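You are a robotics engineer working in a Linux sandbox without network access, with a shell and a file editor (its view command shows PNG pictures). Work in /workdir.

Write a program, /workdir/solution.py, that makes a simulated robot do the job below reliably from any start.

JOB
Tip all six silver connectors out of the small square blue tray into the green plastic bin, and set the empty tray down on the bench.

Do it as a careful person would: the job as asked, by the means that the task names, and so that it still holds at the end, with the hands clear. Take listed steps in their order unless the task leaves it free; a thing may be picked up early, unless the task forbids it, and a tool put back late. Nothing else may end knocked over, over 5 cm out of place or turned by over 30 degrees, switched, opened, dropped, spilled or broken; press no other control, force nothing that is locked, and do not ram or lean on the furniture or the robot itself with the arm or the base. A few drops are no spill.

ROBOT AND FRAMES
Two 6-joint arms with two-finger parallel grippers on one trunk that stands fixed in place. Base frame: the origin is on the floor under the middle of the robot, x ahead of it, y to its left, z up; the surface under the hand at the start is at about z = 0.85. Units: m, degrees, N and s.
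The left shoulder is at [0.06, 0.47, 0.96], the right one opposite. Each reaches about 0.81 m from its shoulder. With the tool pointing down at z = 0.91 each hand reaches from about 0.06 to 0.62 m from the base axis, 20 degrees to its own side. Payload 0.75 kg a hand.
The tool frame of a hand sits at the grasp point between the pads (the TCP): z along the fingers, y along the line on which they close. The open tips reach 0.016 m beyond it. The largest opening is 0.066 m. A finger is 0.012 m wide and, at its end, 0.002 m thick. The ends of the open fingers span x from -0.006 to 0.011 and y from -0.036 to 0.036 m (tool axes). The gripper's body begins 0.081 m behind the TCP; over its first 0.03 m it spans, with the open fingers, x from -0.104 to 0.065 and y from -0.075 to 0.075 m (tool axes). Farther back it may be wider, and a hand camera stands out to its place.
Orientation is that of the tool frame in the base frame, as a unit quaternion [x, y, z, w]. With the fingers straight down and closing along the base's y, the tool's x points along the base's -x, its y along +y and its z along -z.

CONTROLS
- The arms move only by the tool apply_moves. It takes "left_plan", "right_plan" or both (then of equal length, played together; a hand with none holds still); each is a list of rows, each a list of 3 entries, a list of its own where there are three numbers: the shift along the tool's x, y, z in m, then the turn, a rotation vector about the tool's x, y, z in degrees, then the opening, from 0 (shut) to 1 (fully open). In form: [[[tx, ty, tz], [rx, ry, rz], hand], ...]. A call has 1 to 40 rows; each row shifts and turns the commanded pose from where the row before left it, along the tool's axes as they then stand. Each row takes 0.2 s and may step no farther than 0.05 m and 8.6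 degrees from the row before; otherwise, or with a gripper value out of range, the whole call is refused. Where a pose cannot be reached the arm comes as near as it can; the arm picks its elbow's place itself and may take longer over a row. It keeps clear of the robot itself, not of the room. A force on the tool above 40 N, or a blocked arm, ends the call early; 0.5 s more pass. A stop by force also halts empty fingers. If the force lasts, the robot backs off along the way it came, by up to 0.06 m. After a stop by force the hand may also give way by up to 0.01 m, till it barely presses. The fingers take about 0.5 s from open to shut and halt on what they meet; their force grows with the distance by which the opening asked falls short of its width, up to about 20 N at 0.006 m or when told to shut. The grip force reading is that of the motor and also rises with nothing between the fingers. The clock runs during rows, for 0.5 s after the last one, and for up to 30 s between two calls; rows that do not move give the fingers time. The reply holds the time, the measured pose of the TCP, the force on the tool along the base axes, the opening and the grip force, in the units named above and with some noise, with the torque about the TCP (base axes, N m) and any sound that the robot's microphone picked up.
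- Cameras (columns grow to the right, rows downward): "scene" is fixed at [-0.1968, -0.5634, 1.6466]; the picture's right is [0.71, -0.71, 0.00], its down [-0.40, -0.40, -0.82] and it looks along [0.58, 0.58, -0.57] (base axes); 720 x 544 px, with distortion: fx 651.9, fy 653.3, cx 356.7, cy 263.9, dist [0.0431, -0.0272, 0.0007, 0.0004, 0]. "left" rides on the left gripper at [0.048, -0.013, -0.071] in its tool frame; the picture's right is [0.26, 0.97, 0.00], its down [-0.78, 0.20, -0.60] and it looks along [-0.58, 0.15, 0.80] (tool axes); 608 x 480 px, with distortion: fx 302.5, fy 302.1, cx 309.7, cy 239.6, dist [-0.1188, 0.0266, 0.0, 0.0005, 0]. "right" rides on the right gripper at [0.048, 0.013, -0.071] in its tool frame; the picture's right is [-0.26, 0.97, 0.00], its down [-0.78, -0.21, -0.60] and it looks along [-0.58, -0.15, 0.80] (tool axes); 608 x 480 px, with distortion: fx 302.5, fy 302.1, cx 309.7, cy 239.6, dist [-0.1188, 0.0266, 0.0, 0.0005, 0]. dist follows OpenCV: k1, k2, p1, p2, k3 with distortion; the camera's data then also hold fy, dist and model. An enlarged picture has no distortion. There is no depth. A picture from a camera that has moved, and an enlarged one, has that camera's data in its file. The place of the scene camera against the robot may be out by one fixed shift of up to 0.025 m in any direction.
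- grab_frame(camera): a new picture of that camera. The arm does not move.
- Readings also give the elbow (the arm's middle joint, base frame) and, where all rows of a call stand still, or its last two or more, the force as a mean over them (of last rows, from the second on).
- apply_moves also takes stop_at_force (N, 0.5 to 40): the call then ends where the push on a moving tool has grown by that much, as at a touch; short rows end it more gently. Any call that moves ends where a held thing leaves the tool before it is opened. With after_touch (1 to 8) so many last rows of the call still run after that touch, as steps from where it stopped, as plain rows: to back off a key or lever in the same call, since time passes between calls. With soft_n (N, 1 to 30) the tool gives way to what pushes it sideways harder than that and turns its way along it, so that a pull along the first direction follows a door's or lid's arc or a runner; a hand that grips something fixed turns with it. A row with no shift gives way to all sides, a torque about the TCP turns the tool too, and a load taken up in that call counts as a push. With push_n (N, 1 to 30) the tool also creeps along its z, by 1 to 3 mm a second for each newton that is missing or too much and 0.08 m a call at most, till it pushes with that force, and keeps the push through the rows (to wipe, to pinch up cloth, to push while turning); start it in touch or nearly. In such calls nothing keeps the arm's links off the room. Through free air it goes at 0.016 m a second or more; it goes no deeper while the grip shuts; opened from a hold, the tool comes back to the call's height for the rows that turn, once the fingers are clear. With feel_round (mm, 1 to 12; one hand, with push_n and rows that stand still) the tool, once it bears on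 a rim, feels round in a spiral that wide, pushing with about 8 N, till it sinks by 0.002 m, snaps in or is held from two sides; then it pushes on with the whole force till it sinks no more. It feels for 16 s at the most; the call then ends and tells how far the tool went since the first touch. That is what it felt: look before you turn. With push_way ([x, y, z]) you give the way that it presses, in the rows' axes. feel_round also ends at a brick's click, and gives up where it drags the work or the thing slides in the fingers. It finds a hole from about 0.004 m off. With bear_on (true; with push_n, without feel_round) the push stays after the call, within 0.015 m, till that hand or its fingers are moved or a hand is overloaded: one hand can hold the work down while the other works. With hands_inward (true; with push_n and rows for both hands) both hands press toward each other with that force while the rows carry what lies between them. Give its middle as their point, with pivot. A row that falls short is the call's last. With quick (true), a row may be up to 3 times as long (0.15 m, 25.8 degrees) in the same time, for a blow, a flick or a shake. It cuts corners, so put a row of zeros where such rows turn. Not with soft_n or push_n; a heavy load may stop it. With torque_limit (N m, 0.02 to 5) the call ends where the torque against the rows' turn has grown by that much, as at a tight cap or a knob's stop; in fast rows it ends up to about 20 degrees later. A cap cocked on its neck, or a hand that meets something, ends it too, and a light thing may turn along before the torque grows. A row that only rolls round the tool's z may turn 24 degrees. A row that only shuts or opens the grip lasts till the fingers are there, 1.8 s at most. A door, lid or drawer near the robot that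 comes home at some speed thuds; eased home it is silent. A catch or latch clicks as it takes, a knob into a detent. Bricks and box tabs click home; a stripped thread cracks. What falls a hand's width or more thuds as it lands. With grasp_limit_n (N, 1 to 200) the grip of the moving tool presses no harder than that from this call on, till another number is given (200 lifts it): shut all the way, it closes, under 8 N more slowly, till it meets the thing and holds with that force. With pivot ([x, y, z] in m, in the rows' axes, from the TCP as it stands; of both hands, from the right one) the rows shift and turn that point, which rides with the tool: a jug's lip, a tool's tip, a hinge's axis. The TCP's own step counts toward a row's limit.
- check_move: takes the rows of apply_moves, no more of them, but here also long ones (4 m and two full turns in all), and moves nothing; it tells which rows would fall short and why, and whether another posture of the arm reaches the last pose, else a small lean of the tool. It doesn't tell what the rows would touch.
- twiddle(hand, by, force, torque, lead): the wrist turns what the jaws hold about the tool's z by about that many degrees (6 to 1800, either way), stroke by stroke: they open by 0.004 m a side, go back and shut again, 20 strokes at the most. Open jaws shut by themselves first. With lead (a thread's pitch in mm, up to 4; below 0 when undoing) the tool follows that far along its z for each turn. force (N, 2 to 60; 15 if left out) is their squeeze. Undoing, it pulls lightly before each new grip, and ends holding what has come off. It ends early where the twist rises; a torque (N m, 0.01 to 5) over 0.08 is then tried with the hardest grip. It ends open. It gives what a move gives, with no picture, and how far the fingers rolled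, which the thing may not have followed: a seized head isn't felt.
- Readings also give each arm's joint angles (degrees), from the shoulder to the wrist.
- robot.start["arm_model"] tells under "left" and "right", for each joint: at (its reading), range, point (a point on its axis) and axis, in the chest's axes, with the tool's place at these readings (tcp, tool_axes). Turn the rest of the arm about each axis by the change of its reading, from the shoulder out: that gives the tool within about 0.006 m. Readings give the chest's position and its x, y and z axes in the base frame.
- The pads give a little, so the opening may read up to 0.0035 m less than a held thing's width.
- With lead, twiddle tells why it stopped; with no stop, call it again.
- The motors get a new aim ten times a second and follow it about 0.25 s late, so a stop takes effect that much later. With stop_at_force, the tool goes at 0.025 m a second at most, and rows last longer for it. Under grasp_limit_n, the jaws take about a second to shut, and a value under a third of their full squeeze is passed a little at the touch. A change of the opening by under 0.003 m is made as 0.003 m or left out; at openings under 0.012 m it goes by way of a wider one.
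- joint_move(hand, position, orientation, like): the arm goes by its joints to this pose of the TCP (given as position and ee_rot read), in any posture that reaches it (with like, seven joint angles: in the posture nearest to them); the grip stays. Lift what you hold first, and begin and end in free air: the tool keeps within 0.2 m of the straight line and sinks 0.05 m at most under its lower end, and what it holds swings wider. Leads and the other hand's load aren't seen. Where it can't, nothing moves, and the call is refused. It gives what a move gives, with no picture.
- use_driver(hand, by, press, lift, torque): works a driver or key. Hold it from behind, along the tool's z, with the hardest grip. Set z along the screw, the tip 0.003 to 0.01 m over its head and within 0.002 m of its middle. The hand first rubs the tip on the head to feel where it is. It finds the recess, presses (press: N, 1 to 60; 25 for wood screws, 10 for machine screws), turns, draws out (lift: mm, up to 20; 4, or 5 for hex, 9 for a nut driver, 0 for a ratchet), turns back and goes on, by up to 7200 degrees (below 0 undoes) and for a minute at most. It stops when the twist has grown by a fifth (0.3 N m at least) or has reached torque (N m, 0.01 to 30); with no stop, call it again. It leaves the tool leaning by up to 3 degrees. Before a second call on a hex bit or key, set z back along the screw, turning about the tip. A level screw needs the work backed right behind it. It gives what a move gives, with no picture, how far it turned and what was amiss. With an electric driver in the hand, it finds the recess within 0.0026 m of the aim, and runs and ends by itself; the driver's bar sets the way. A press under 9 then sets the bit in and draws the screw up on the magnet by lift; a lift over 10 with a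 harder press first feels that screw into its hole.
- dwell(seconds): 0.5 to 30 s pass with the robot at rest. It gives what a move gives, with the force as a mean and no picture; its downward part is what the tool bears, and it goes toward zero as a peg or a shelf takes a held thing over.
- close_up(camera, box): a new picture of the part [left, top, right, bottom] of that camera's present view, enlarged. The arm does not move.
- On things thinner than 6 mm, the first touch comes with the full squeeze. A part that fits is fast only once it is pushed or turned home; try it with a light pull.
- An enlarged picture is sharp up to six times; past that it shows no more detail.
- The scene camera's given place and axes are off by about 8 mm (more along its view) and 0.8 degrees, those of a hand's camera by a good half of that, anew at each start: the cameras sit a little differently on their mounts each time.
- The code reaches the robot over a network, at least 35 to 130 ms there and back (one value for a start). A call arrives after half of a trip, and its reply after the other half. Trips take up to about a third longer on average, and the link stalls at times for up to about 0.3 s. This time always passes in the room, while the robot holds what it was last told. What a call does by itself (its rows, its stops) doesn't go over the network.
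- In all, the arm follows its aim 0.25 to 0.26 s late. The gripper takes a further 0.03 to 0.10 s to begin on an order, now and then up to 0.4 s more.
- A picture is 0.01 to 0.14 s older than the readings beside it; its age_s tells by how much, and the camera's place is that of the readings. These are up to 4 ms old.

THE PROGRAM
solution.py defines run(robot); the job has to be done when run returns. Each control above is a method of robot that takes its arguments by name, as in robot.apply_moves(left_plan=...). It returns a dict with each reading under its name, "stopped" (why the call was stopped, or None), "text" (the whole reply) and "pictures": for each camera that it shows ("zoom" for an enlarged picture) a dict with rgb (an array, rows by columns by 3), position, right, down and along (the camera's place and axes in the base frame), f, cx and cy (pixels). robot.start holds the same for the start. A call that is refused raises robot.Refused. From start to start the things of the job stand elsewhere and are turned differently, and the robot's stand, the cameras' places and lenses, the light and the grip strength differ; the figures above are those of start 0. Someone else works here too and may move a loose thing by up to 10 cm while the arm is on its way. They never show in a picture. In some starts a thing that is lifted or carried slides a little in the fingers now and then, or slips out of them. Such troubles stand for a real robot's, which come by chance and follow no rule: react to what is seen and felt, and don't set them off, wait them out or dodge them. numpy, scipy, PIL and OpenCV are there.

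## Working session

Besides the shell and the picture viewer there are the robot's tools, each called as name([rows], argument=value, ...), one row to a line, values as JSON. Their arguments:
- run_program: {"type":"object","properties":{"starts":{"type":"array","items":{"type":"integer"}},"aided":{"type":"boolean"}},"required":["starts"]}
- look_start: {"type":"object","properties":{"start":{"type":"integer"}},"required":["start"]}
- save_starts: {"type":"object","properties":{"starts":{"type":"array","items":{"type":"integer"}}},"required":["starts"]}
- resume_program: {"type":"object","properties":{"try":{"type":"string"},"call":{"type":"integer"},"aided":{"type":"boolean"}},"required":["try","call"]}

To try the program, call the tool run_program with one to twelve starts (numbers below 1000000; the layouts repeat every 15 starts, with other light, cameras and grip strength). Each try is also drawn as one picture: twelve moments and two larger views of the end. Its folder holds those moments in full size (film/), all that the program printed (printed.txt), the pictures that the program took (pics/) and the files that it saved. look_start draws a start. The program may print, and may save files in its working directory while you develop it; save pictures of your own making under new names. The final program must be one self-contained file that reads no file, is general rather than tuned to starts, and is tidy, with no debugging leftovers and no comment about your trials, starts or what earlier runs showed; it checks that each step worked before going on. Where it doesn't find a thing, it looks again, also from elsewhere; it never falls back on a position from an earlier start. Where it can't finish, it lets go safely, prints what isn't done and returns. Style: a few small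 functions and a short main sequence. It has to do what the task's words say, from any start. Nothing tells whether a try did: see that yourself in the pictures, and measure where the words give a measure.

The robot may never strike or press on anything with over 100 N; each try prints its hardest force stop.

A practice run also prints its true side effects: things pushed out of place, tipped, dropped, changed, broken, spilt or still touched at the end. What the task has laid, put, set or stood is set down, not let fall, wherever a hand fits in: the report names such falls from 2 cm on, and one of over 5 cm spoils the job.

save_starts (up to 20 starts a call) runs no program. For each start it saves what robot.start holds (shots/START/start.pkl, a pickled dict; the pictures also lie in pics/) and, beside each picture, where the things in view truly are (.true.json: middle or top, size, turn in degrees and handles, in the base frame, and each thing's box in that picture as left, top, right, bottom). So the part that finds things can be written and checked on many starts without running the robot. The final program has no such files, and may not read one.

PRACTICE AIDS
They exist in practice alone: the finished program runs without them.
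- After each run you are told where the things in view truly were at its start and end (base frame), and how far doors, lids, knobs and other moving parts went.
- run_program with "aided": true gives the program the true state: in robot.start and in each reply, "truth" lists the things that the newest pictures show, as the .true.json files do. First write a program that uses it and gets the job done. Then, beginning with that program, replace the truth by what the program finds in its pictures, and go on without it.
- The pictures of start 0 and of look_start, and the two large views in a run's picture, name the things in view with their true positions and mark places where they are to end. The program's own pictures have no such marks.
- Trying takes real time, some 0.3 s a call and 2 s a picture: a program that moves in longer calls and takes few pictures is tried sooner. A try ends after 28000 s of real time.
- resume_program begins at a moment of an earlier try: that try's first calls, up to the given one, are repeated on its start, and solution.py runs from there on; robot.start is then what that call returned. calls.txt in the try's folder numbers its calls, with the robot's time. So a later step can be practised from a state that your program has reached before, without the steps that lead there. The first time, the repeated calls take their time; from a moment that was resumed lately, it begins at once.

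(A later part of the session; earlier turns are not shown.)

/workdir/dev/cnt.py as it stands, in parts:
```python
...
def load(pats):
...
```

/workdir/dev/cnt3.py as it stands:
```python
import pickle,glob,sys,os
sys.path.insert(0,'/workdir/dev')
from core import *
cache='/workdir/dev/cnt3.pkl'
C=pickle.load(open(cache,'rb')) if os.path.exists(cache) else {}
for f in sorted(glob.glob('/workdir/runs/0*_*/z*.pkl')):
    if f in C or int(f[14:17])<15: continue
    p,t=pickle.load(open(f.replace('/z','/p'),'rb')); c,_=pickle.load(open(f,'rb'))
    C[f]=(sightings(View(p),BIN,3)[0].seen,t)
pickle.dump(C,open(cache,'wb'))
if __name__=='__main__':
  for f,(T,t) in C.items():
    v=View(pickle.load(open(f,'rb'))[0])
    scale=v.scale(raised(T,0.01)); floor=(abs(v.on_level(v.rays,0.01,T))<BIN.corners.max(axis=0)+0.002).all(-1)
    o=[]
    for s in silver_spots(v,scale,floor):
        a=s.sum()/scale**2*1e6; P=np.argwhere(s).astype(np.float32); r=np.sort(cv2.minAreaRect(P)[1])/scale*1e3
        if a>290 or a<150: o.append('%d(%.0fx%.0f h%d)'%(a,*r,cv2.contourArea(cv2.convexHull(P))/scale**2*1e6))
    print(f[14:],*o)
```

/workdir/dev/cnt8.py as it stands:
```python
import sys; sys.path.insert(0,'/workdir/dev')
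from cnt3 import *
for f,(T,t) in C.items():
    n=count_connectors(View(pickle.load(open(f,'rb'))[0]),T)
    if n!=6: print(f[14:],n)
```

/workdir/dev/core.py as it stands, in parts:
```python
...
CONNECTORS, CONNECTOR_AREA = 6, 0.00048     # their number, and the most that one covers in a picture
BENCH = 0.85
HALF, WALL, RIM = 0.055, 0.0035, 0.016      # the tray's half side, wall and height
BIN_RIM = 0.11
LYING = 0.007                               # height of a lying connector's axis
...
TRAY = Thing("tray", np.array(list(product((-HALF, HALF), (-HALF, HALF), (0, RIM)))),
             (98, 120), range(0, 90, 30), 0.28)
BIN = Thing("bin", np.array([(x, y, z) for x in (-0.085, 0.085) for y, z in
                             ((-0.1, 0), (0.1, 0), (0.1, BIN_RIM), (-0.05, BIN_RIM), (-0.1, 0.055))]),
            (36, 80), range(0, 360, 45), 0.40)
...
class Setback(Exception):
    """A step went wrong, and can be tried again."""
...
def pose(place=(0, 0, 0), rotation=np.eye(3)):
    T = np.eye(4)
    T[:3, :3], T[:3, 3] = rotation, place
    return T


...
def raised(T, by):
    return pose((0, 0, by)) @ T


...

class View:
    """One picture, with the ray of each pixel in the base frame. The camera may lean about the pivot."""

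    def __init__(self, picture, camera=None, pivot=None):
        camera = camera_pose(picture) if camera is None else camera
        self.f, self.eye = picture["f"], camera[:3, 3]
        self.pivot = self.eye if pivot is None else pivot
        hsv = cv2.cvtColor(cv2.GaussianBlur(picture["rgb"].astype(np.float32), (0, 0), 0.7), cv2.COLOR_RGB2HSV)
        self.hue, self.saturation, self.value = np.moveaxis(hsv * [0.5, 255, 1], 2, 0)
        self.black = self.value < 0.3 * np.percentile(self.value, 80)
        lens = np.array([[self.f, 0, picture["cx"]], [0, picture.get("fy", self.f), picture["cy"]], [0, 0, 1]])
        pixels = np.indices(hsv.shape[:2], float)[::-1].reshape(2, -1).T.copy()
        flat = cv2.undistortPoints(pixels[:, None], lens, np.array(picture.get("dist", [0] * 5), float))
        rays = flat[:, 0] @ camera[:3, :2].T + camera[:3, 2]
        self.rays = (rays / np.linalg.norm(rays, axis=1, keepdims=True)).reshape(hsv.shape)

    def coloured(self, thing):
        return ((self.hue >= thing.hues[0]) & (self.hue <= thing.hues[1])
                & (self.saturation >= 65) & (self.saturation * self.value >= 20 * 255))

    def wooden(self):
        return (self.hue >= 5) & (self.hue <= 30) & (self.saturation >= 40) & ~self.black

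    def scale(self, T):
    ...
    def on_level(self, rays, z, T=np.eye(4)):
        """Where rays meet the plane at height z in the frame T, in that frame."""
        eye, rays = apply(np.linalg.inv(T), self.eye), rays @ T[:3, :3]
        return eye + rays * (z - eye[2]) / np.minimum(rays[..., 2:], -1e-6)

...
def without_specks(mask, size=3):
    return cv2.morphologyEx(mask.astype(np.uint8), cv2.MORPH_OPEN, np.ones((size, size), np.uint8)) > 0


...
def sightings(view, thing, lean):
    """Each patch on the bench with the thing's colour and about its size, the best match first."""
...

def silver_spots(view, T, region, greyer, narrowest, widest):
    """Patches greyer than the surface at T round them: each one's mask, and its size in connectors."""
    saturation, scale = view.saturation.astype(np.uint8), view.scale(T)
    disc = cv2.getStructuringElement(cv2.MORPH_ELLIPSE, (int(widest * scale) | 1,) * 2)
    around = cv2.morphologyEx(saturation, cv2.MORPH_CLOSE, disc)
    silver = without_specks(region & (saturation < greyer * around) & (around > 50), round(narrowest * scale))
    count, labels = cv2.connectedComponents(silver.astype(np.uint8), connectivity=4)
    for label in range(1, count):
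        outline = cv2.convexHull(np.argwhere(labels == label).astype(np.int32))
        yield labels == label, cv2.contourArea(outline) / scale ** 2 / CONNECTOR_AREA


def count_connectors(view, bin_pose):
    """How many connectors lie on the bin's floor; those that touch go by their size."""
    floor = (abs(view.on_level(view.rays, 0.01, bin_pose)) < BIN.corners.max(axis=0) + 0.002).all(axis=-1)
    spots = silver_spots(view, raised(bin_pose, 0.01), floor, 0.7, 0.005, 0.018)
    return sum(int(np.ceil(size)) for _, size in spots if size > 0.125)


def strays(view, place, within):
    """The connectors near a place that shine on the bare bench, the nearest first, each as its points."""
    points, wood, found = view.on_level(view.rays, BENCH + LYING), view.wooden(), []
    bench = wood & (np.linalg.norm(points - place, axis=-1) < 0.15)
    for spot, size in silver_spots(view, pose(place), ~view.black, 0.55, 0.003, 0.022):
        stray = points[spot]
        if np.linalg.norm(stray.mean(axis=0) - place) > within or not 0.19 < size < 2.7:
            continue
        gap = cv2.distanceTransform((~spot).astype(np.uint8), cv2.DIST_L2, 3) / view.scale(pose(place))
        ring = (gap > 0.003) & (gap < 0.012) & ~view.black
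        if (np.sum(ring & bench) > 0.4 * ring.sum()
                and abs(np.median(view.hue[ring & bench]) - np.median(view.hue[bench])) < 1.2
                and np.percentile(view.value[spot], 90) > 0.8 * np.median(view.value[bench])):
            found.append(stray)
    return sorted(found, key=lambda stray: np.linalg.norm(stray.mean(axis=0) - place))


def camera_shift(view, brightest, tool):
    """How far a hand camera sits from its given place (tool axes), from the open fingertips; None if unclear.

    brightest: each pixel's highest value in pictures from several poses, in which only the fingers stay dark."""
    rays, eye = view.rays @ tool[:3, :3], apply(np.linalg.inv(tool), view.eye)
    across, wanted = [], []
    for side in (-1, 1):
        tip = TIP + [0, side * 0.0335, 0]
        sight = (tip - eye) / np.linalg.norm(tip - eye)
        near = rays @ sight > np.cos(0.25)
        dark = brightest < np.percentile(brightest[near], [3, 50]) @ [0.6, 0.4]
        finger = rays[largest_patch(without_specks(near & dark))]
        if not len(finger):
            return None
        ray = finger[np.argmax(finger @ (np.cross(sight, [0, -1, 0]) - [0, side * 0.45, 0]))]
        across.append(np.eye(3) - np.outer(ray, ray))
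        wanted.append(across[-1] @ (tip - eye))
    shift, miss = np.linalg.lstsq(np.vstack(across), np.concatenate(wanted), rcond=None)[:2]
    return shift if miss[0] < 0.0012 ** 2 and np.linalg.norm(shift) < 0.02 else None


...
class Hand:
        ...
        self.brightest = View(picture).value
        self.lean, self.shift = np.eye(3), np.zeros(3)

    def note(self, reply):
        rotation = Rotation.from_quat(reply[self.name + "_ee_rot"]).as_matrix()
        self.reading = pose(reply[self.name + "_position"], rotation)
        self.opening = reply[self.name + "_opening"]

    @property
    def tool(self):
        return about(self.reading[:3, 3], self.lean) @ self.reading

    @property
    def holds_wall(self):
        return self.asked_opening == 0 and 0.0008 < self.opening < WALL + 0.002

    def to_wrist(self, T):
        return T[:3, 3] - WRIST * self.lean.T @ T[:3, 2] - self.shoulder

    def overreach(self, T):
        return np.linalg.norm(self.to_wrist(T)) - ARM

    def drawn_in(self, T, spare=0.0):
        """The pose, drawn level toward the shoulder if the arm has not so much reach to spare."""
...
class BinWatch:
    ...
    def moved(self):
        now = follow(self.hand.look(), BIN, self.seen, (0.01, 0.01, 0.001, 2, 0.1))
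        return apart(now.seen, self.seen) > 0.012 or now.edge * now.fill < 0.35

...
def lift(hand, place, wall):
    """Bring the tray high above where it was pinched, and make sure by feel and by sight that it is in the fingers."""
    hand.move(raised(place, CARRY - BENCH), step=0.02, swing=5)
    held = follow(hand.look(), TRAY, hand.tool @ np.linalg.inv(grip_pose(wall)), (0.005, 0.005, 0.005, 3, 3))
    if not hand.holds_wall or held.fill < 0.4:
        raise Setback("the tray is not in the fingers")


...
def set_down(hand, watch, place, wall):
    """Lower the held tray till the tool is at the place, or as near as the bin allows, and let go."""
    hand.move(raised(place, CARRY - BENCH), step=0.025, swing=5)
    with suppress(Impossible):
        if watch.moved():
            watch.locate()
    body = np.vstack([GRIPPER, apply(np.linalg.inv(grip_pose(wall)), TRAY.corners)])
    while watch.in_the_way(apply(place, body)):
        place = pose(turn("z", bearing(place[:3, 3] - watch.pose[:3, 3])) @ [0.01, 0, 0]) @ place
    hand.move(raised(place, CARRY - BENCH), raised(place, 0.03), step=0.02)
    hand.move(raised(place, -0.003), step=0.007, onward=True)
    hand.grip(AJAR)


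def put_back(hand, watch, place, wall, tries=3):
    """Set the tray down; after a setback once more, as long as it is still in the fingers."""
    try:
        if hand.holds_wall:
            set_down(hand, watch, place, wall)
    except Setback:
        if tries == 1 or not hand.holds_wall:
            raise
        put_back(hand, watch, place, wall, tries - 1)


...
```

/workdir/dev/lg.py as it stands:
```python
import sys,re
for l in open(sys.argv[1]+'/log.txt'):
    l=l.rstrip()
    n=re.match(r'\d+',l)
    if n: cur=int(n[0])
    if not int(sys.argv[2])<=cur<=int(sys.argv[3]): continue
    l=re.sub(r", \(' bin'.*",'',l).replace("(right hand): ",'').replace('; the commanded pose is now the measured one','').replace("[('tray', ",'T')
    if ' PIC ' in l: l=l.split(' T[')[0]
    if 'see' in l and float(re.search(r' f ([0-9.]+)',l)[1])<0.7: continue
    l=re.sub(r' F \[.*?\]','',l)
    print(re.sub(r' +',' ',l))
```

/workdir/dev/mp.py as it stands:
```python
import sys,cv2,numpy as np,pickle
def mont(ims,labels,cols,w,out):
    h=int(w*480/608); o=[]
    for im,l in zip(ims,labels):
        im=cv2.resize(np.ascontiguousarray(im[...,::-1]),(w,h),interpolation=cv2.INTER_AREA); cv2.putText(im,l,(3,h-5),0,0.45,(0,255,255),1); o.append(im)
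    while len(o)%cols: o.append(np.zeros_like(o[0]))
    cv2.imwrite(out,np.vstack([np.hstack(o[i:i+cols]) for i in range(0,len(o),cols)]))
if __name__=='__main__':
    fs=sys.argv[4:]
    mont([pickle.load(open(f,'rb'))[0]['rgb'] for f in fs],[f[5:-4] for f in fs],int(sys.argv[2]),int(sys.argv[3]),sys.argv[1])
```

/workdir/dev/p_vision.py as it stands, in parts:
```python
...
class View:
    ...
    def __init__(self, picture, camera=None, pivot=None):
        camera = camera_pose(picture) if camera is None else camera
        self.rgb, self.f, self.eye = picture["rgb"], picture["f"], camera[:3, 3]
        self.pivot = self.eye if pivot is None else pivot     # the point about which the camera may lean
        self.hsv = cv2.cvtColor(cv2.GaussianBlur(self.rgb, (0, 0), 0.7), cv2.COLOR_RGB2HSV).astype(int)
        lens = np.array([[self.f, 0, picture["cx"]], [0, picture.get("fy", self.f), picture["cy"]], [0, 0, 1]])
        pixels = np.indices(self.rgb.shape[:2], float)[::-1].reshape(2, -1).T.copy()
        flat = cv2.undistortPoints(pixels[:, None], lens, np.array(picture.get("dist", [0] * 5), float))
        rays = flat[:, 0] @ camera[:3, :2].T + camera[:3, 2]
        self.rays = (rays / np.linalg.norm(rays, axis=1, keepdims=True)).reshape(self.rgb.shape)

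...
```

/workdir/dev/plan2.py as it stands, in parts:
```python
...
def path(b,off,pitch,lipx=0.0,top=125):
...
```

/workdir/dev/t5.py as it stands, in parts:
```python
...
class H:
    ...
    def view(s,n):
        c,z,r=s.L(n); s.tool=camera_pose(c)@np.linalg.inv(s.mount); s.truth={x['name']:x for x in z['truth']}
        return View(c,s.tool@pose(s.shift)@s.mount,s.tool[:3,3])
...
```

View /workdir/runs/023_start72/film.png

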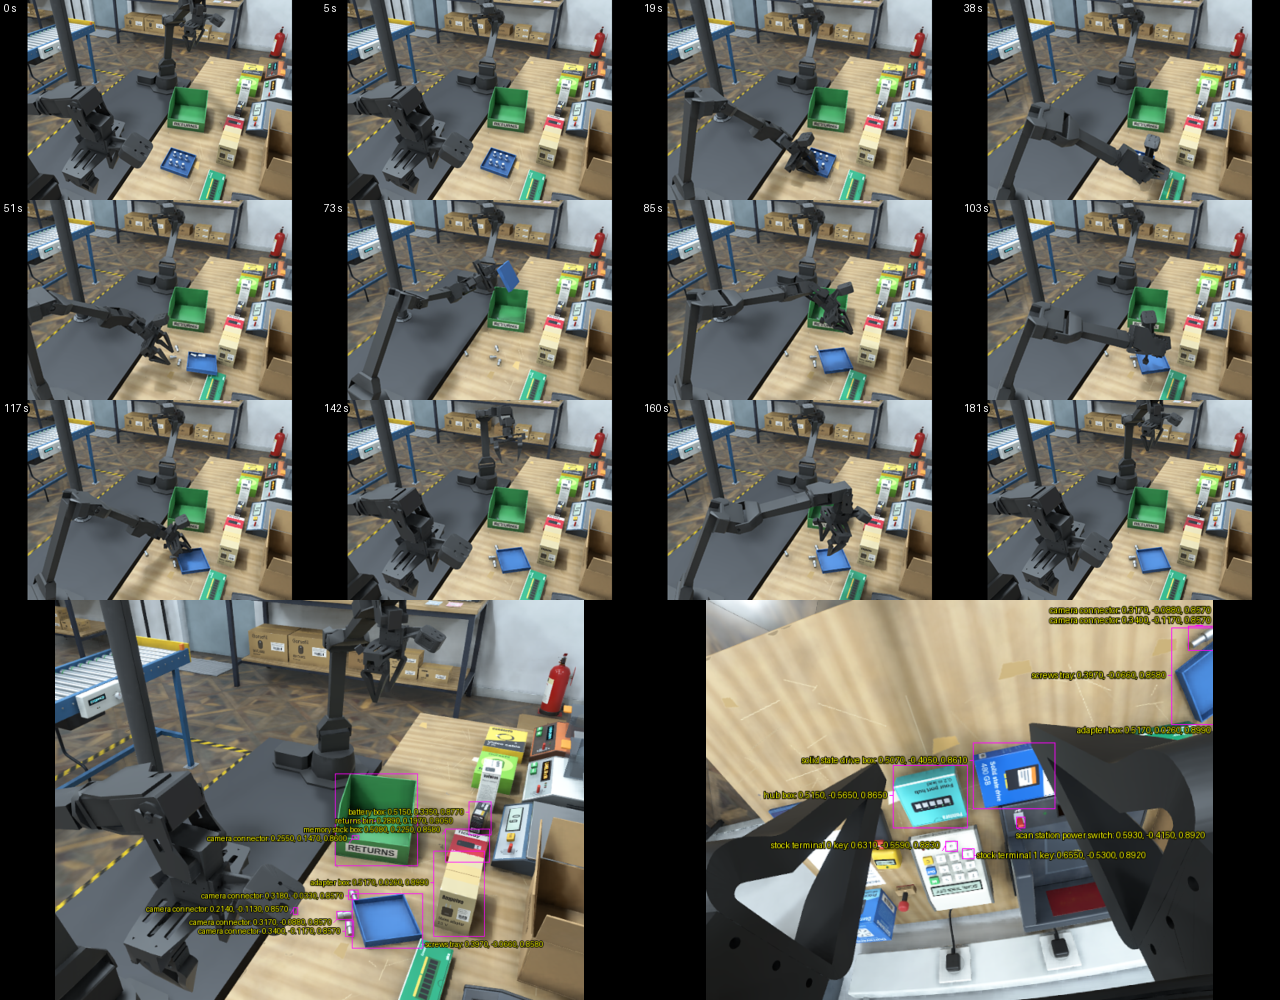

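```bash
cd /workdir; python dev/mp.py /tmp/m.png 3 520 runs/023_start72/p035.pkl runs/023_start72/p111.pkl runs/023_start72/p113.pkl runs/023_start72/p119.pkl runs/023_start72/p123.pkl runs/023_start72/p127.pkl; cat dev/st2.py
python - <<'E'
import sys,pickle; sys.path.insert(0,'/workdir/dev')
from core import *
for n in (111,113,119,123):
    p,t=pickle.load(open(f'/workdir/runs/023_start72/p{n}.pkl','rb')); v=View(p)
    P=v.on_level(v.rays,BENCH); m=(np.linalg.norm(P-[.33,-.2,BENCH],axis=-1)<.05)&~v.black
    print(n,[np.percentile(a[m],[10,50,90]).round() for a in (v.hue,v.saturation,v.value)])
E
```

```text
import sys,glob,pickle,cv2,numpy as np,os,re
sys.path.insert(0,'/workdir/dev')
from core import *
from multiprocessing import Pool
np.set_printoptions(precision=2,suppress=True,linewidth=200)
def job(f):
    p,t=pickle.load(open(f,'rb')); v=View(p); out=[]
    C=[np.array(x['centre']) for x in t if x['name']=='camera connector' and x['centre'][2]<0.8645]
    points=v.on_level(v.rays,BENCH+LYING); c=points[215,310]
    hue=cv2.cvtColor(cv2.GaussianBlur(p['rgb'],(0,0),0.7).astype(np.float32),cv2.COLOR_RGB2HSV)[...,0]/2
    w=v.wooden(); near=w&(np.linalg.norm(points-c,axis=-1)<0.2)
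    bh,bv,bs=np.median(hue[near]),np.median(v.value[near]),np.median(v.saturation[near])
    for spot,size in silver_spots(v,pose(c),~v.black):
        s=points[spot]; m=s.mean(0)
        if np.linalg.norm(m-c)<0.2 and 0.25<size<5 and np.ptp(s,axis=0).max()<0.07:
            gap=cv2.distanceTransform((~spot).astype(np.uint8),cv2.DIST_L2,3)/v.scale(pose(c))
            ring=(gap>0.003)&(gap<0.012)&~v.black
            if w[ring].sum()>0.4*ring.sum():
                true=min([np.linalg.norm((x-m)[:2]) for x in C]+[1])<0.025
                r=ring&w
                out.append((true,f[14:-4],m[:2],size,np.median(hue[r])-bh,np.median(v.value[r])/bv,np.percentile(v.value[spot],90)/bv,np.percentile(v.value[spot],90)/np.percentile(v.value[spot],10)))
    return out
if __name__=='__main__':
    fs=[]
    for d in sorted(glob.glob('/workdir/runs/'+sys.argv[1]+'_*')):
        fs+=[f'{d}/p{int(l.split()[0]):03d}.pkl' for l in open(d+'/log.txt') if re.search('PIC right (find|spot_stray|find_stray)',l)]
    R=sum(Pool(2).map(job,fs),[])
    pickle.dump(R,open('/workdir/dev/st2.pkl','wb'))
    for name,sel in (('true',[r for r in R if r[0]]),('far',[r for r in R if not r[0] and r[2][0]>0.42]),('near',[r for r in R if not r[0] and r[2][0]<=0.42])):
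        A=np.array([r[3:] for r in sel]); print(name,len(A),'size dhue ringval spotval contrast'); print(np.percentile(A,[0,10,50,90,100],axis=0))
    for r in R:
        if not r[0] and abs(r[4])<2.5 and r[5]>0.55: print(r[1],r[2],np.array(r[3:]))
111 [array([24., 25., 26.]), array([44., 58., 82.]), array([131., 148., 188.])]
113 [array([24., 26., 28.]), array([37., 43., 59.]), array([181., 190., 199.])]
119 [array([24., 25., 26.]), array([47., 54., 67.]), array([140., 159., 187.])]
123 [array([24., 25., 27.]), array([41., 46., 61.]), array([165., 190., 201.])]
```

View /tmp/m.png

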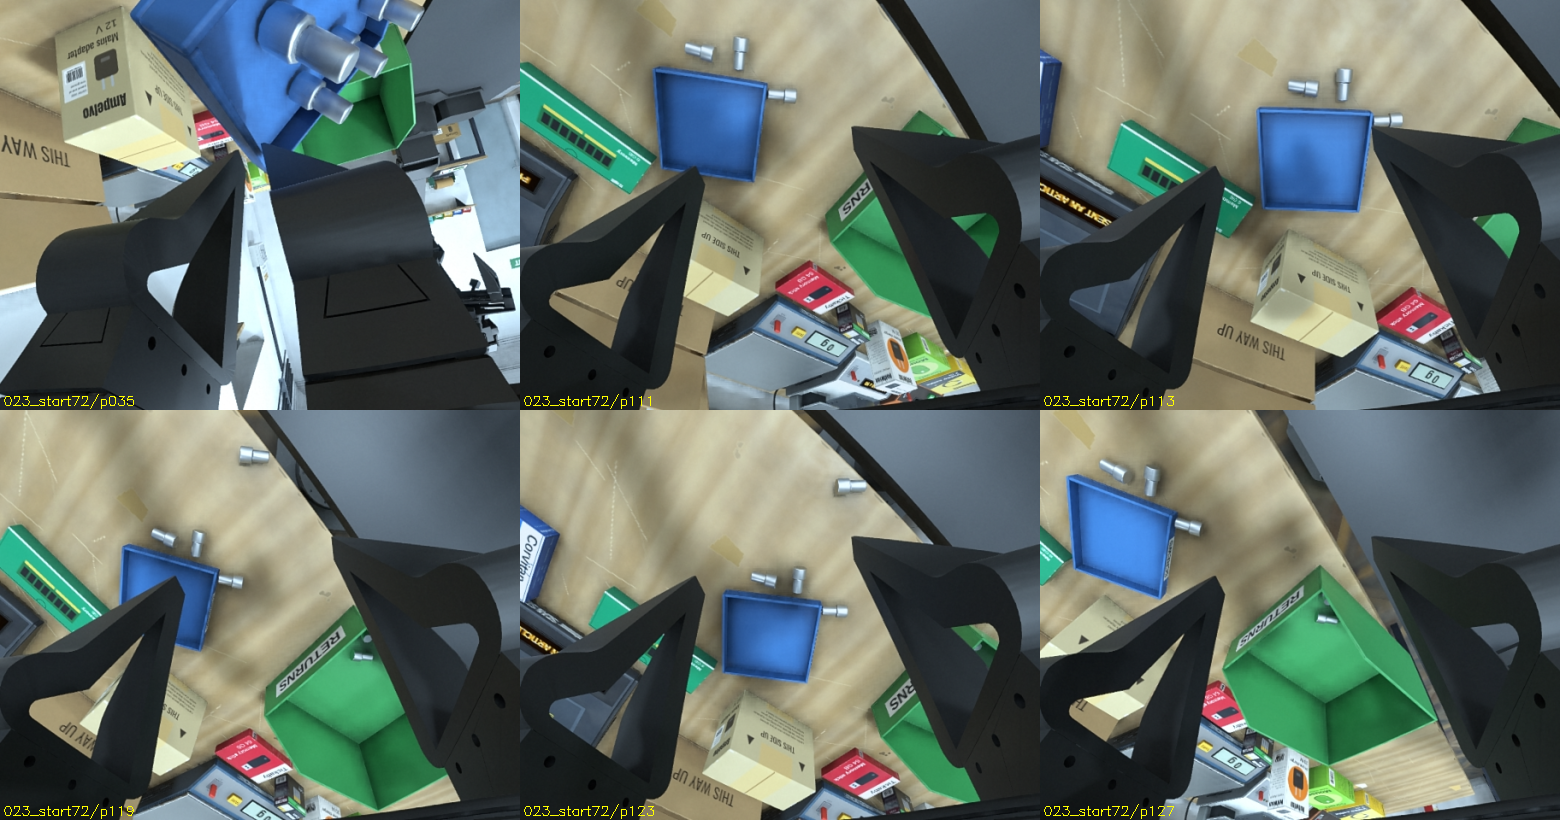

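```bash
cd /workdir; cp dev/core.py dev/core_023.py; python - <<'E'
p='dev/core.py';s=open(p).read()
def rep(a,b):
    global s
    assert s.count(a)==1,(s.count(a),a); s=s.replace(a,b)
rep('''        return (self.hue >= 5) & (self.hue <= 30) & (self.saturation >= 40) & ~self.black
''','''        brown = (self.hue >= 5) & (self.hue <= 32) & ~self.black
        return brown & (self.saturation >= 0.55 * np.median([40, *self.saturation[brown][::50]]))
''')
rep('''def silver_spots(view, T, region, greyer, narrowest, widest):
    """Patches greyer than the surface at T round them: each one's mask, and its size in connectors."""
    saturation, scale = view.saturation.astype(np.uint8), view.scale(T)
    disc = cv2.getStructuringElement(cv2.MORPH_ELLIPSE, (int(widest * scale) | 1,) * 2)
    around = cv2.morphologyEx(saturation, cv2.MORPH_CLOSE, disc)
    silver = without_specks(region & (saturation < greyer * around) & (around > 50), round(narrowest * scale))
''','''def silver_spots(view, T, region, hue, greyer, narrowest, widest):
    """Patches greyer than the surface of this hue at T round them: each one's mask, and its size in connectors."""
    along_hue = view.saturation * np.cos((view.hue - hue) * np.pi / 90)
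    colour, scale = np.maximum(along_hue, view.saturation - 60).clip(0, 255).astype(np.uint8), view.scale(T)
    disc = cv2.getStructuringElement(cv2.MORPH_ELLIPSE, (int(widest * scale) | 1,) * 2)
    around = cv2.morphologyEx(colour, cv2.MORPH_CLOSE, disc)
    silver = without_specks(region & (colour < greyer * around) & (around > 30), round(narrowest * scale))
''')
rep("floor, 0.7, 0.005, 0.018)","floor, 65, 0.7, 0.005, 0.018)")
rep("~view.black, 0.55, 0.003, 0.022)","~view.black, 20, 0.55, 0.003, 0.022)")
open(p,'w').write(s)
E
cat > dev/st3.py <<'E'
import sys,glob,pickle,re,importlib,numpy as np
sys.path.insert(0,'/workdir/dev')
M=importlib.import_module(sys.argv[1])
from multiprocessing import Pool
def job(f):
    p,t=pickle.load(open(f,'rb'))
    if not t: return []
    v=M.View(p); tr=[x for x in t if x['name']=='screws tray']
    P=v.on_level(v.rays,M.BENCH+M.LYING); c=P[215,310]
    C=[np.array(x['centre']) for x in t if x['name']=='camera connector' and x['centre'][2] in (0.857,0.864)]
    S=[s.mean(0) for s in M.strays(v,c,0.12)]
    out=[('true' if min([np.linalg.norm((x-m)[:2]) for x in C]+[1])<0.03 else 'false',f[14:-4],m[:2].round(3)) for m in S]
    for x in C:
        d=np.linalg.norm(P-x,axis=-1)
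        if np.linalg.norm(x-c)<0.1 and v.black[d<0.025].mean()<0.15 and min([np.linalg.norm((x-m)[:2]) for m in S]+[1])>0.03: out.append(('miss',f[14:-4],x[:2]))
    return out
if __name__=='__main__':
    fs=[]
    for d in sorted(glob.glob('/workdir/runs/01[2-9]_*')+glob.glob('/workdir/runs/02*')):
        fs+=[f'{d}/p{int(l.split()[0]):03d}.pkl' for l in open(d+'/log.txt') if re.search('PIC right (find|spot_stray|find_stray)',l)]
    R=sum(Pool(2).map(job,fs),[])
    print(len(fs),{k:sum(r[0]==k for r in R) for k in ('true','false','miss')})
    for k in ('false','miss'): print(k,'; '.join(f'{r[1]}{r[2]}' for r in R if r[0]==k)[:2500])
E
time python dev/st3.py core_023; python dev/st3.py core; python dev/cnt8.py
```

```text
423 {'true': 160, 'false': 14, 'miss': 13}
false 012_start30/p034[ 0.486 -0.106]; 012_start39/p034[ 0.533 -0.089]; 013_start6/p059[ 0.283 -0.189]; 013_start9/p025[ 0.534 -0.084]; 013_start9/p042[ 0.535 -0.087]; 015_start47/p010[ 0.518 -0.56 ]; 017_start43/p037[ 0.529 -0.106]; 017_start49/p025[ 0.524 -0.222]; 018_start43/p025[ 0.528 -0.104]; 018_start43/p124[ 0.636 -0.018]; 018_start43/p128[ 0.526 -0.223]; 019_start62/p031[ 0.512 -0.229]; 020_start61/p025[ 0.48  -0.068]; 021_start69/p046[ 0.536 -0.089]
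miss 020_start62/p040[ 0.505 -0.244]; 020_start62/p059[ 0.505 -0.244]; 020_start62/p059[ 0.358 -0.205]; 020_start62/p080[ 0.358 -0.205]; 020_start62/p080[ 0.365 -0.267]; 020_start62/p143[ 0.365 -0.267]; 023_start72/p038[ 0.32  -0.086]; 023_start72/p038[ 0.353 -0.102]; 023_start72/p119[ 0.318 -0.033]; 023_start72/p119[ 0.317 -0.088]; 023_start72/p123[ 0.318 -0.033]; 023_start72/p123[ 0.317 -0.088]; 023_start72/p123[ 0.34  -0.117]
423 {'true': 171, 'false': 200, 'miss': 9}
false 012_start28/p008[ 0.534 -0.111]; 012_start30/p034[ 0.486 -0.106]; 012_start31/p008[ 0.301 -0.093]; 012_start31/p010[ 0.314 -0.004]; 012_start31/p036[ 0.48 -0.06]; 012_start33/p008[ 0.523 -0.053]; 012_start33/p034[ 0.522 -0.049]; 012_start36/p034[ 0.492 -0.163]; 012_start37/p008[ 0.429 -0.218]; 012_start37/p034[ 0.426 -0.217]; 012_start38/p034[ 0.407 -0.214]; 012_start39/p008[ 0.537 -0.081]; 012_start39/p008[ 0.373 -0.142]; 012_start39/p034[ 0.534 -0.09 ]; 013_start0/p008[ 0.333 -0.058]; 013_start0/p008[ 0.422 -0.155]; 013_start0/p008[ 0.49  -0.112]; 013_start0/p008[ 0.356 -0.166]; 013_start0/p024[ 0.339 -0.053]; 013_start0/p024[ 0.491 -0.113]; 013_start0/p040[ 0.333 -0.049]; 013_start0/p040[ 0.491 -0.107]; 013_start0/p056[ 0.331 -0.045]; 013_start0/p056[ 0.491 -0.106]; 013_start1/p008[ 0.414 -0.017]; 013_start1/p025[ 0.407 -0.001]; 013_start1/p025[ 0.324 -0.111]; 013_start1/p042[ 0.37 -0.11]; 013_start1/p059[ 0.372 -0.11 ]; 013_start1/p059[ 0.323 -0.112]; 013_start2/p025[ 0.52  -0.181]; 013_start2/p042[ 0.436 -0.208]; 013_start3/p025[ 0.524 -0.051]; 013_start5/p025[ 0.537 -0.119]; 013_start5/p042[ 0.537 -0.118]; 013_start5/p059[ 0.537 -0.117]; 013_start6/p059[ 0.284 -0.189]; 013_start7/p008[ 0.419 -0.215]; 013_start8/p025[ 0.431 -0.223]; 013_start8/p058[ 0.462 -0.225]; 013_start8/p058[ 0.421 -0.227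]; 013_start9/p008[ 0.459 -0.038]; 013_start9/p025[ 0.37  -0.031]; 013_start9/p025[ 0.431 -0.14 ]; 013_start9/p025[ 0.368 -0.144]; 013_start9/p025[ 0.534 -0.084]; 013_start9/p042[ 0.394 -0.027]; 013_start9/p042[ 0.43  -0.137]; 013_start9/p042[ 0.358 -0.141]; 013_start9/p042[ 0.535 -0.087]; 013_start9/p059[ 0.357 -0.028]; 013_start9/p059[ 0.434 -0.132]; 013_start9/p059[ 0.364 -0.141]; 013_start9/p059[ 0.535 -0.084]; 014_start7/p008[ 0.419 -0.215]; 014_start7/p034[ 0.45  -0.215]; 015_start41/p034[ 0.394 -0.191]; 015_start43/p008[ 0.348 -0.109]; 015_start43/p008[ 0.532 -0.117]; 015_start45/p034[ 0.323 -0.049]; 015_start45/p034[ 0.391 -0.157]; 015_start45/p034[ 0.323 -0.164]; 015_start45/p034[ 0.492 -0.111]; 015_start46/p034[ 0.486 -0.057]; 015_start47/p008[ 0.616 -0.634]; 015_start47/p010[ 0.494 -0.501]; 015_start48/p008[ 0.526 -0.059]; 015_start49/p063[ 0.6   -0.124]; 016_start43/p008[ 0.529 -0.117]; 016_start43/p008[ 0.348 -0.078]; 016_start43/p074[ 0.367 -0.036]; 016_start43/p074[ 0.529 -0.105]; 017_start43/p008[ 0.529 -0.117]; 017_start43/p008[ 0.348 -0.078]; 017_start43/p023[ 0.353 -0.044]; 017_start43/p023[ 0.365 -0.155]; 017_start43/p023[ 0.529 -0.105]; 017_s
miss 017_start43/p065[ 0.424 -0.088]; 017_start43/p065[ 0.38  -0.103]; 020_start62/p040[ 0.505 -0.244]; 020_start62/p059[ 0.505 -0.244]; 020_start62/p059[ 0.358 -0.205]; 020_start62/p080[ 0.358 -0.205]; 020_start62/p080[ 0.365 -0.267]; 020_start62/p143[ 0.365 -0.267]; 023_start72/p119[ 0.318 -0.033]
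015_start41/z037.pkl 7
015_start45/z037.pkl 7
017_start43/z068.pkl 4
017_start43/z071.pkl 4
017_start62/z037.pkl 7
018_start43/z069.pkl 1
018_start43/z072.pkl 1
020_start62/z030.pkl 0
020_start62/z033.pkl 1
020_start64/z030.pkl 0
020_start64/z033.pkl 0
020_start65/z030.pkl 0
020_start65/z033.pkl 0
021_start67/z051.pkl 7
023_start71/z094.pkl 5
023_start72/z101.pkl 2
023_start72/z104.pkl 2
real	0m39.377s
user	1m15.904s
sys	0m1.956s
```

```bash
cd /workdir; cat > /tmp/wb.py <<'E'
import sys,glob,pickle,re; sys.path.insert(0,'dev')
from core import *
np.set_printoptions(precision=2,suppress=True)
seen=set()
for d in sorted(glob.glob('runs/01[2-9]_*')+glob.glob('runs/02*')):
    st=d.split('start')[1]
    if st in seen: continue
    seen.add(st)
    n=[int(l.split()[0]) for l in open(d+'/log.txt') if 'PIC right find' in l][0]
    p,t=pickle.load(open(f'{d}/p{n:03d}.pkl','rb')); v=View(p); rgb=p['rgb'].astype(float)
    S=[s for s in sightings(v,TRAY,3) if s.edge>.8 and s.fill>.8]
    if not S: continue
    s=S[0]; P=v.on_level(v.rays,RIM,s.seen); r=abs(P[...,:2]).max(-1)
    w=np.median(rgb[(r>.07)&(r<.11)&v.wooden()],0)
    m=without_specks((r<.05)&~v.coloured(TRAY)&~v.black,3)&(rgb.max(-1)<245)
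    c=np.median(rgb[m],0)
    print(st,w/w[1],c/c[1],(w/c)/(w/c)[1],int(255*(1-w.min()/w.max())),end=' | ' if len(seen)%2 else '\n')
E
python /tmp/wb.py
```

```text
28 [1.18 1.   0.77] [0.96 1.   1.08] [1.23 1.   0.72] 87 | 29 [1.11 1.   0.83] [0.93 1.   1.1 ] [1.19 1.   0.76] 64
30 [1.15 1.   0.78] [0.95 1.   1.09] [1.21 1.   0.71] 82 | 31 [1.1  1.   0.79] [0.9  1.   1.12] [1.23 1.   0.71] 72
32 [1.12 1.   0.79] [0.95 1.   1.06] [1.18 1.   0.75] 75 | 33 [1.18 1.   0.79] [0.97 1.   1.06] [1.22 1.   0.75] 84
34 [1.14 1.   0.79] [0.94 1.   1.07] [1.22 1.   0.74] 79 | 35 [1.13 1.   0.76] [0.94 1.   1.07] [1.21 1.   0.72] 82
36 [1.1 1.  0.8] [0.91 1.   1.09] [1.2  1.   0.74] 69 | 37 [1.19 1.   0.77] [0.98 1.   1.07] [1.21 1.   0.72] 90
38 [1.17 1.   0.78] [0.97 1.   1.04] [1.2  1.   0.75] 84 | 39 [1.19 1.   0.74] [0.98 1.   1.05] [1.21 1.   0.71] 95
0 [1.23 1.   0.69] [0.95 1.   1.06] [1.29 1.   0.66] 111 | 1 [1.12 1.   0.8 ] [0.93 1.   1.1 ] [1.2  1.   0.73] 73
2 [1.17 1.   0.78] [0.95 1.   1.07] [1.23 1.   0.72] 85 | 3 [1.12 1.   0.81] [0.94 1.   1.07] [1.19 1.   0.76] 71
4 [1.16 1.   0.77] [0.97 1.   1.06] [1.2  1.   0.73] 85 | 5 [1.13 1.   0.82] [0.94 1.   1.1 ] [1.2  1.   0.75] 69
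6 [1.11 1.   0.8 ] [0.92 1.   1.08] [1.22 1.   0.73] 73 | 7 [1.16 1.   0.79] [0.96 1.   1.09] [1.21 1.   0.72] 82
8 [1.13 1.   0.8 ] [0.95 1.   1.07] [1.2  1.   0.74] 75 | 9 [1.13 1.   0.76] [0.93 1.   1.07] [1.22 1.   0.72] 83
13 [1.08 1.   0.83] [0.89 1.   1.11] [1.2  1.   0.75] 57 | 40 [1.15 1.   0.75] [0.95 1.   1.04] [1.21 1.   0.72] 88
41 [1.16 1.   0.76] [0.95 1.   1.04] [1.22 1.   0.73] 87 | 42 [1.19 1.   0.75] [0.98 1.   1.05] [1.21 1.   0.71] 94
43 [1.18 1.   0.78] [0.96 1.   1.07] [1.23 1.   0.73] 87 | 44 [1.13 1.   0.79] [0.94 1.   1.06] [1.2  1.   0.75] 76
45 [1.17 1.   0.76] [0.96 1.   1.07] [1.22 1.   0.72] 89 | 46 [1.16 1.   0.74] [0.96 1.   1.01] [1.21 1.   0.73] 93
48 [1.16 1.   0.82] [0.96 1.   1.09] [1.21 1.   0.75] 74
49 [1.17 1.   0.76] [0.96 1.   1.05] [1.22 1.   0.73] 89 | 50 [1.17 1.   0.79] [0.97 1.   1.07] [1.2  1.   0.74] 81
51 [1.09 1.   0.83] [0.92 1.   1.1 ] [1.19 1.   0.75] 61 | 58 [1.32 1.   0.72] [1.07 1.   1.02] [1.24 1.   0.71] 115
61 [1.22 1.   0.73] [1.   1.   1.02] [1.22 1.   0.72] 101 | 62 [1.17 1.   0.78] [0.96 1.   1.06] [1.22 1.   0.73] 86
63 [1.16 1.   0.79] [0.96 1.   1.06] [1.21 1.   0.74] 81 | 73 [1.12 1.   0.78] [0.92 1.   1.07] [1.22 1.   0.73] 77
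76 [1.16 1.   0.77] [0.96 1.   1.05] [1.21 1.   0.73] 86 | 64 [1.14 1.   0.77] [0.95 1.   1.07] [1.2  1.   0.72] 82
65 [1.16 1.   0.72] [0.96 1.   1.02] [1.21 1.   0.71] 95 | 66 [1.08 1.   0.79] [0.92 1.   1.06] [1.17 1.   0.75] 68
67 [1.21 1.   0.75] [0.99 1.   1.06] [1.22 1.   0.71] 95 | 68 [1.21 1.   0.77] [0.98 1.   1.07] [1.23 1.   0.72] 92
69 [1.18 1.   0.73] [0.97 1.   1.05] [1.22 1.   0.69] 97 | 70 [1.15 1.   0.79] [0.94 1.   1.09] [1.22 1.   0.72] 78
71 [1.24 1.   0.78] [1.02 1.   1.07] [1.22 1.   0.72] 95 | 72 [1.03 1.   0.85] [0.86 1.   1.11] [1.2  1.   0.77] 44
74 [1.1  1.   0.75] [0.92 1.   1.06] [1.2  1.   0.71] 81 | 
```

```bash
cd /workdir; python - <<'E'
p='dev/core.py';s=open(p).read()
def rep(a,b):
    global s
    assert s.count(a)==1,(s.count(a),a); s=s.replace(a,b)
a=s.index("def silver_spots("); b=s.index("def camera_shift(")
s=s[:a]+'''def silver_spots(saturation, scale, region, greyer, narrowest, widest):
    """Patches greyer than the surface round them: each one's mask, and its size in connectors."""
    disc = cv2.getStructuringElement(cv2.MORPH_ELLIPSE, (int(widest * scale) | 1,) * 2)
    around = cv2.morphologyEx(saturation.astype(np.uint8), cv2.MORPH_CLOSE, disc)
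    silver = without_specks(region & (saturation < greyer * around) & (around > 50), round(narrowest * scale))
    count, labels = cv2.connectedComponents(silver.astype(np.uint8), connectivity=4)
    for label in range(1, count):
        outline = cv2.convexHull(np.argwhere(labels == label).astype(np.int32))
        yield labels == label, cv2.contourArea(outline) / scale ** 2 / CONNECTOR_AREA


def count_connectors(view, bin_pose):
    """How many connectors lie on the bin's floor; those that touch go by their size."""
    floor = (abs(view.on_level(view.rays, 0.01, bin_pose)) < BIN.corners.max(axis=0) + 0.002).all(axis=-1)
    spots = silver_spots(view.saturation, view.scale(raised(bin_pose, 0.01)), floor, 0.7, 0.005, 0.018)
    return sum(int(np.ceil(size)) for _, size in spots if size > 0.125)


def strays(view, place, within):
    """The connectors near a place that shine on the bare bench, the nearest first, each as its points."""
    points, scale, found = view.on_level(view.rays, BENCH + LYING), view.scale(pose(place)), []
    bench = view.wooden() & (np.linalg.norm(points - place, axis=-1) < 0.15)
    if not bench.any():
        return []
    gains = WOOD / np.median(view.rgb[bench], axis=0)       # they take out the colour cast
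    saturation = hsv(np.minimum(view.rgb * gains / gains.min(), 255))[1]
    for spot, size in silver_spots(saturation, scale, ~view.black, 0.45, 0.003, 0.022):
        stray = points[spot]
        if np.linalg.norm(stray.mean(axis=0) - place) > within or not 0.19 < size < 2.7:
            continue
        gap = cv2.distanceTransform((~spot).astype(np.uint8), cv2.DIST_L2, 3) / scale
        ring = (gap > 0.003) & (gap < 0.012) & ~view.black
        if (np.sum(ring & bench) > 0.4 * ring.sum()
                and abs(np.median(view.hue[ring & bench]) - np.median(view.hue[bench])) < 1.2
                and np.percentile(view.value[spot], 90) > 0.8 * np.median(view.value[bench])):
            found.append(stray)
    return sorted(found, key=lambda stray: np.linalg.norm(stray.mean(axis=0) - place))


'''+s[b:]
rep('''        hsv = cv2.cvtColor(cv2.GaussianBlur(picture["rgb"].astype(np.float32), (0, 0), 0.7), cv2.COLOR_RGB2HSV)
        self.hue, self.saturation, self.value = np.moveaxis(hsv * [0.5, 255, 1], 2, 0)
''','''        self.rgb = cv2.GaussianBlur(picture["rgb"].astype(np.float32), (0, 0), 0.7)
        self.hue, self.saturation, self.value = hsv(self.rgb)
''')
rep("np.indices(hsv.shape[:2], float)","np.indices(self.value.shape, float)")
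rep(".reshape(hsv.shape)",".reshape(self.rgb.shape)")
rep('''class View:
''','''def hsv(rgb):
    """Hue (0 to 180), saturation and value (0 to 255) of each pixel."""
    return np.moveaxis(cv2.cvtColor(rgb.astype(np.float32), cv2.COLOR_RGB2HSV) * [0.5, 255, 1], 2, 0)


class View:
''')
rep("BENCH = 0.85\n","BENCH, WOOD = 0.85, (1.21, 1.0, 0.73)       # the bench's height, and its red, green and blue in white light\n")
open(p,'w').write(s)
E
python dev/st3.py core; python dev/cnt8.py | tr '\n' ';'; sed -i 's/0.45, 0.003, 0.022/0.55, 0.003, 0.022/' dev/core.py;  python dev/st3.py core
```

```text
423 {'true': 178, 'false': 7, 'miss': 6}
false 012_start30/p034[ 0.486 -0.107]; 013_start6/p059[ 0.285 -0.189]; 013_start9/p042[ 0.535 -0.087]; 017_start49/p025[ 0.524 -0.222]; 018_start43/p124[ 0.637 -0.018]; 019_start62/p031[ 0.512 -0.23 ]; 022_start72/p083[ 0.572 -0.032]
miss 020_start62/p040[ 0.505 -0.244]; 020_start62/p059[ 0.505 -0.244]; 020_start62/p059[ 0.358 -0.205]; 020_start62/p080[ 0.358 -0.205]; 020_start62/p080[ 0.365 -0.267]; 020_start62/p143[ 0.365 -0.267]
015_start45/z037.pkl 7;017_start43/z068.pkl 4;017_start43/z071.pkl 4;018_start43/z069.pkl 1;018_start43/z072.pkl 1;020_start62/z030.pkl 0;020_start62/z033.pkl 0;020_start64/z030.pkl 0;020_start64/z033.pkl 0;020_start65/z030.pkl 0;020_start65/z033.pkl 0;021_start67/z051.pkl 7;022_start72/z054.pkl 5;023_start72/z101.pkl 2;023_start72/z104.pkl 2;423 {'true': 179, 'false': 19, 'miss': 6}
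false 012_start30/p034[ 0.486 -0.106]; 012_start36/p034[ 0.492 -0.164]; 012_start39/p034[ 0.533 -0.09 ]; 013_start5/p025[ 0.537 -0.121]; 013_start6/p059[ 0.285 -0.189]; 013_start9/p025[ 0.534 -0.085]; 013_start9/p042[ 0.535 -0.087]; 013_start9/p059[ 0.535 -0.084]; 015_start47/p010[ 0.518 -0.56 ]; 017_start43/p023[ 0.529 -0.104]; 017_start43/p037[ 0.529 -0.107]; 017_start49/p025[ 0.524 -0.222]; 018_start43/p025[ 0.528 -0.104]; 018_start43/p124[ 0.634 -0.018]; 018_start43/p128[ 0.526 -0.223]; 019_start62/p031[ 0.512 -0.23 ]; 019_start63/p060[ 0.505 -0.353]; 022_start72/p075[ 0.582 -0.039]; 022_start72/p083[ 0.572 -0.032]
miss 020_start62/p040[ 0.505 -0.244]; 020_start62/p059[ 0.505 -0.244]; 020_start62/p059[ 0.358 -0.205]; 020_start62/p080[ 0.358 -0.205]; 020_start62/p080[ 0.365 -0.267]; 020_start62/p143[ 0.365 -0.267]
```

```bash
cd /workdir; python - <<'E'
p='dev/core.py';s=open(p).read()
def rep(a,b):
    global s
    assert s.count(a)==1,(s.count(a),a); s=s.replace(a,b)
rep("0.55, 0.003, 0.022","0.45, 0.003, 0.022")
rep('''    @property
    def holds_wall(self):
        return self.asked_opening == 0 and 0.0008 < self.opening < WALL + 0.002
''','''    @property
    def holds(self):
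        return self.asked_opening == 0 and self.opening > 0.0008

    @property
    def holds_wall(self):
        return self.holds and self.opening < WALL + 0.002
''')
rep('''        if hand.holds_wall:
            set_down(''','''        if hand.holds:
            set_down(''')
rep("if tries == 1 or not hand.holds_wall:","if tries == 1 or not hand.holds:")
rep('raise Setback("the tray is not in the fingers")','raise Setback("the tray does not sit well in the fingers")')
rep("    with suppress(Impossible):\n        if watch.moved():","    with suppress(Impossible, Setback, hand.robot.Refused):\n        if watch.moved():")
open(p,'w').write(s)
E
python dev/lg.py runs/023_start71 40 66 | cut -c1-170 | grep -v "PIC"; grep -h "PIC right pinch" -A1 runs/023_start7[124]/log.txt | grep -o " b [0-9.]*" | sort | uniq -c; python dev/lg.py runs/023_start74 26 46 | grep "set_down\|grip" | cut -c1-150
```

```text
40 56.0 r pinch 6 [0.3939, -0.1834, 0.8665] trail [ 2 -2 8] o 0.0182 T[0.401, -0.139, 0.858], -179.0, 0)
41 57.3 r grip 3 [0.3944, -0.1829, 0.8666] trail [ 2 -1 8] o 0.0022 T[0.401, -0.136, 0.858], -179.0, 0)
42 59.5 r lift 10 [0.3928, -0.1844, 0.9359] trail [ -2 -2 -106] o 0.0 stopped in row 6 the held thing left the tool T[0.396, -0.142, 0.858], -178.0, 0)
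43 60.8 r grip 3 [0.3929, -0.184, 0.9363] trail [0 0 0] o 0.018 T[0.396, -0.142, 0.858], -178.0, 0)
44 62.0 r find 3 [0.3928, -0.1841, 1.026] trail [ 0 0 -14] o 0.018 T[0.396, -0.142, 0.858], -178.0, 0)
45 64.8 r find 11 [0.3562, -0.1357, 1.0425] trail [ 0 -1 3] o 0.0661 T[0.396, -0.142, 0.858], -178.0, 0)
 see tray [ 0.3953 -0.1311 0.8476] yaw 95.3 lean [ 2.3 -1.6] e 1.00 f 0.98 b 0.00 tip [ -9.1 48.3 181.4]
47 67.8 r pinch 11 [0.2795, -0.1955, 0.9381] trail [1 3 4] o 0.0661 T[0.396, -0.142, 0.858], -178.0, 0)
 see tray [ 0.3837 -0.1276 0.8461] yaw 5.8 lean [-2.4 1.5] e 1.00 f 0.99 b 0.00 tip [-103.6 -56.1 75. ]
49 69.6 r pinch 5 [0.331, -0.1928, 0.9123] trail [-1 -3 3] o 0.0176 T[0.377, -0.152, 0.858], -178.0, 0)
 see tray [ 0.3848 -0.1421 0.8457] yaw 4.7 lean [-0. 0.] e 0.58 f 0.72 b 0.27 tip [-51.1 -45.4 48.9]
51 71.0 r grip 3 [0.3316, -0.192, 0.9121] trail [-1 -3 3] o 0.0176 T[0.336, -0.172, 0.858], -179.0, 0)
52 72.3 r find 4 [0.3306, -0.1931, 1.028] trail [ -1 -1 -12] o 0.0176 T[0.336, -0.172, 0.858], -179.0, 0)
53 75.1 r find 11 [0.3513, -0.1406, 1.042] trail [ 0 -2 2] o 0.0661 T[0.336, -0.172, 0.858], -179.0, 0)
 see tray [ 0.3359 -0.1656 0.8461] yaw 4.5 lean [ 2.4 -1.5] e 1.00 f 0.99 b 0.00 tip [ 8. 15.1 182.6]
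55 76.3 r find 2 [0.2973, -0.1739, 1.0325] trail [ 5 2 -7] o 0.0661 T[0.336, -0.172, 0.858], -179.0, 0)
 see tray [ 0.3331 -0.1616 0.8478] yaw 4.6 lean [ 2.3 -1.5] e 1.00 f 0.99 b 0.00 tip [-46. -18.7 171.6]
57 79.4 r pinch 11 [0.396, -0.2785, 0.9347] trail [-3 1 1] o 0.0661 T[0.336, -0.172, 0.858], -179.0, 0)
 see tray [ 0.3343 -0.1737 0.8458] yaw 2.6 lean [-1.9 -3. ] e 0.99 f 0.99 b 0.00 tip [ 56.5 -101.1 71.5]
59 81.1 r pinch 5 [0.3945, -0.2289, 0.9149] trail [1 0 6] o 0.0184 T[0.336, -0.172, 0.858], -179.0, 0)
 see tray [ 0.3347 -0.1744 0.8452] yaw 92.5 lean [-0.1 -0. ] e 0.97 f 0.99 b 0.00 tip [-50.6 -58.5 52.2]
61 82.5 r pinch 3 [0.3896, -0.2041, 0.8923] trail [0 0 6] o 0.0184 T[0.336, -0.172, 0.858], -179.0, 0)
 see tray [ 0.3341 -0.1753 0.8448] yaw 92.1 lean [-0. 0.] e 0.77 f 0.98 b 0.00 tip [-24. -55. 29.9]
63 83.6 r pinch 2 [0.3896, -0.1942, 0.8855] trail [-1 0 6] o 0.0184 T[0.336, -0.172, 0.858], -179.0, 0)
 see tray [ 0.3343 -0.1762 0.8448] yaw 92.2 lean [0. 0.] e 0.86 f 0.99 b 0.00 tip [-14.3 -55.3 23.2]
65 85.5 r pinch 6 [0.3914, -0.171, 0.8664] trail [ 1 3 14] o 0.0184 T[0.336, -0.172, 0.858], -179.0, 0)
66 86.9 r grip 3 [0.3915, -0.1705, 0.8661] trail [ 1 3 14] o 0.0022 T[0.34, -0.172, 0.858], -179.0, 0)
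     47  b 0.00
      1  b 0.01
      1  b 0.02
      1  b 0.27
27 40.1 r set_down 7 [0.4502, -0.1227, 1.0296] trail [ 3 4 -15] o 0.0019 T[0.45, -0.073, 1.015], -179.0, 2)
28 41.2 r grip 3 [0.4495, -0.1245, 1.0303] trail [ 2 2 -14] o 0.0061 thud T[0.449, -0.074, 0.858], -179.0, 0)
29 42.6 r grip 3 [0.4492, -0.1248, 1.0303] trail [ 2 2 -14] o 0.0179 T[0.449, -0.074, 0.858], -179.0, 0)
41 55.5 r grip 3 [0.4478, -0.1229, 0.8699] trail [ 1 -1 5] o 0.0019 T[0.449, -0.073, 0.858], -179.0, 0)
44 58.9 r set_down 1 [0.4489, -0.1225, 1.0249] trail [ 1 0 -20] o 0.0019 T[0.448, -0.073, 1.01], -179.0, 2)
46 61.6 r set_down 10 [0.4508, -0.1528, 0.9035] trail [1 0 4] o 0.0019 T[0.452, -0.103, 0.891], -179.0, 1)
```

```bash
cd /workdir; cat dev/core.py dev/debug.py > solution.py
```

```text
(no output)
```

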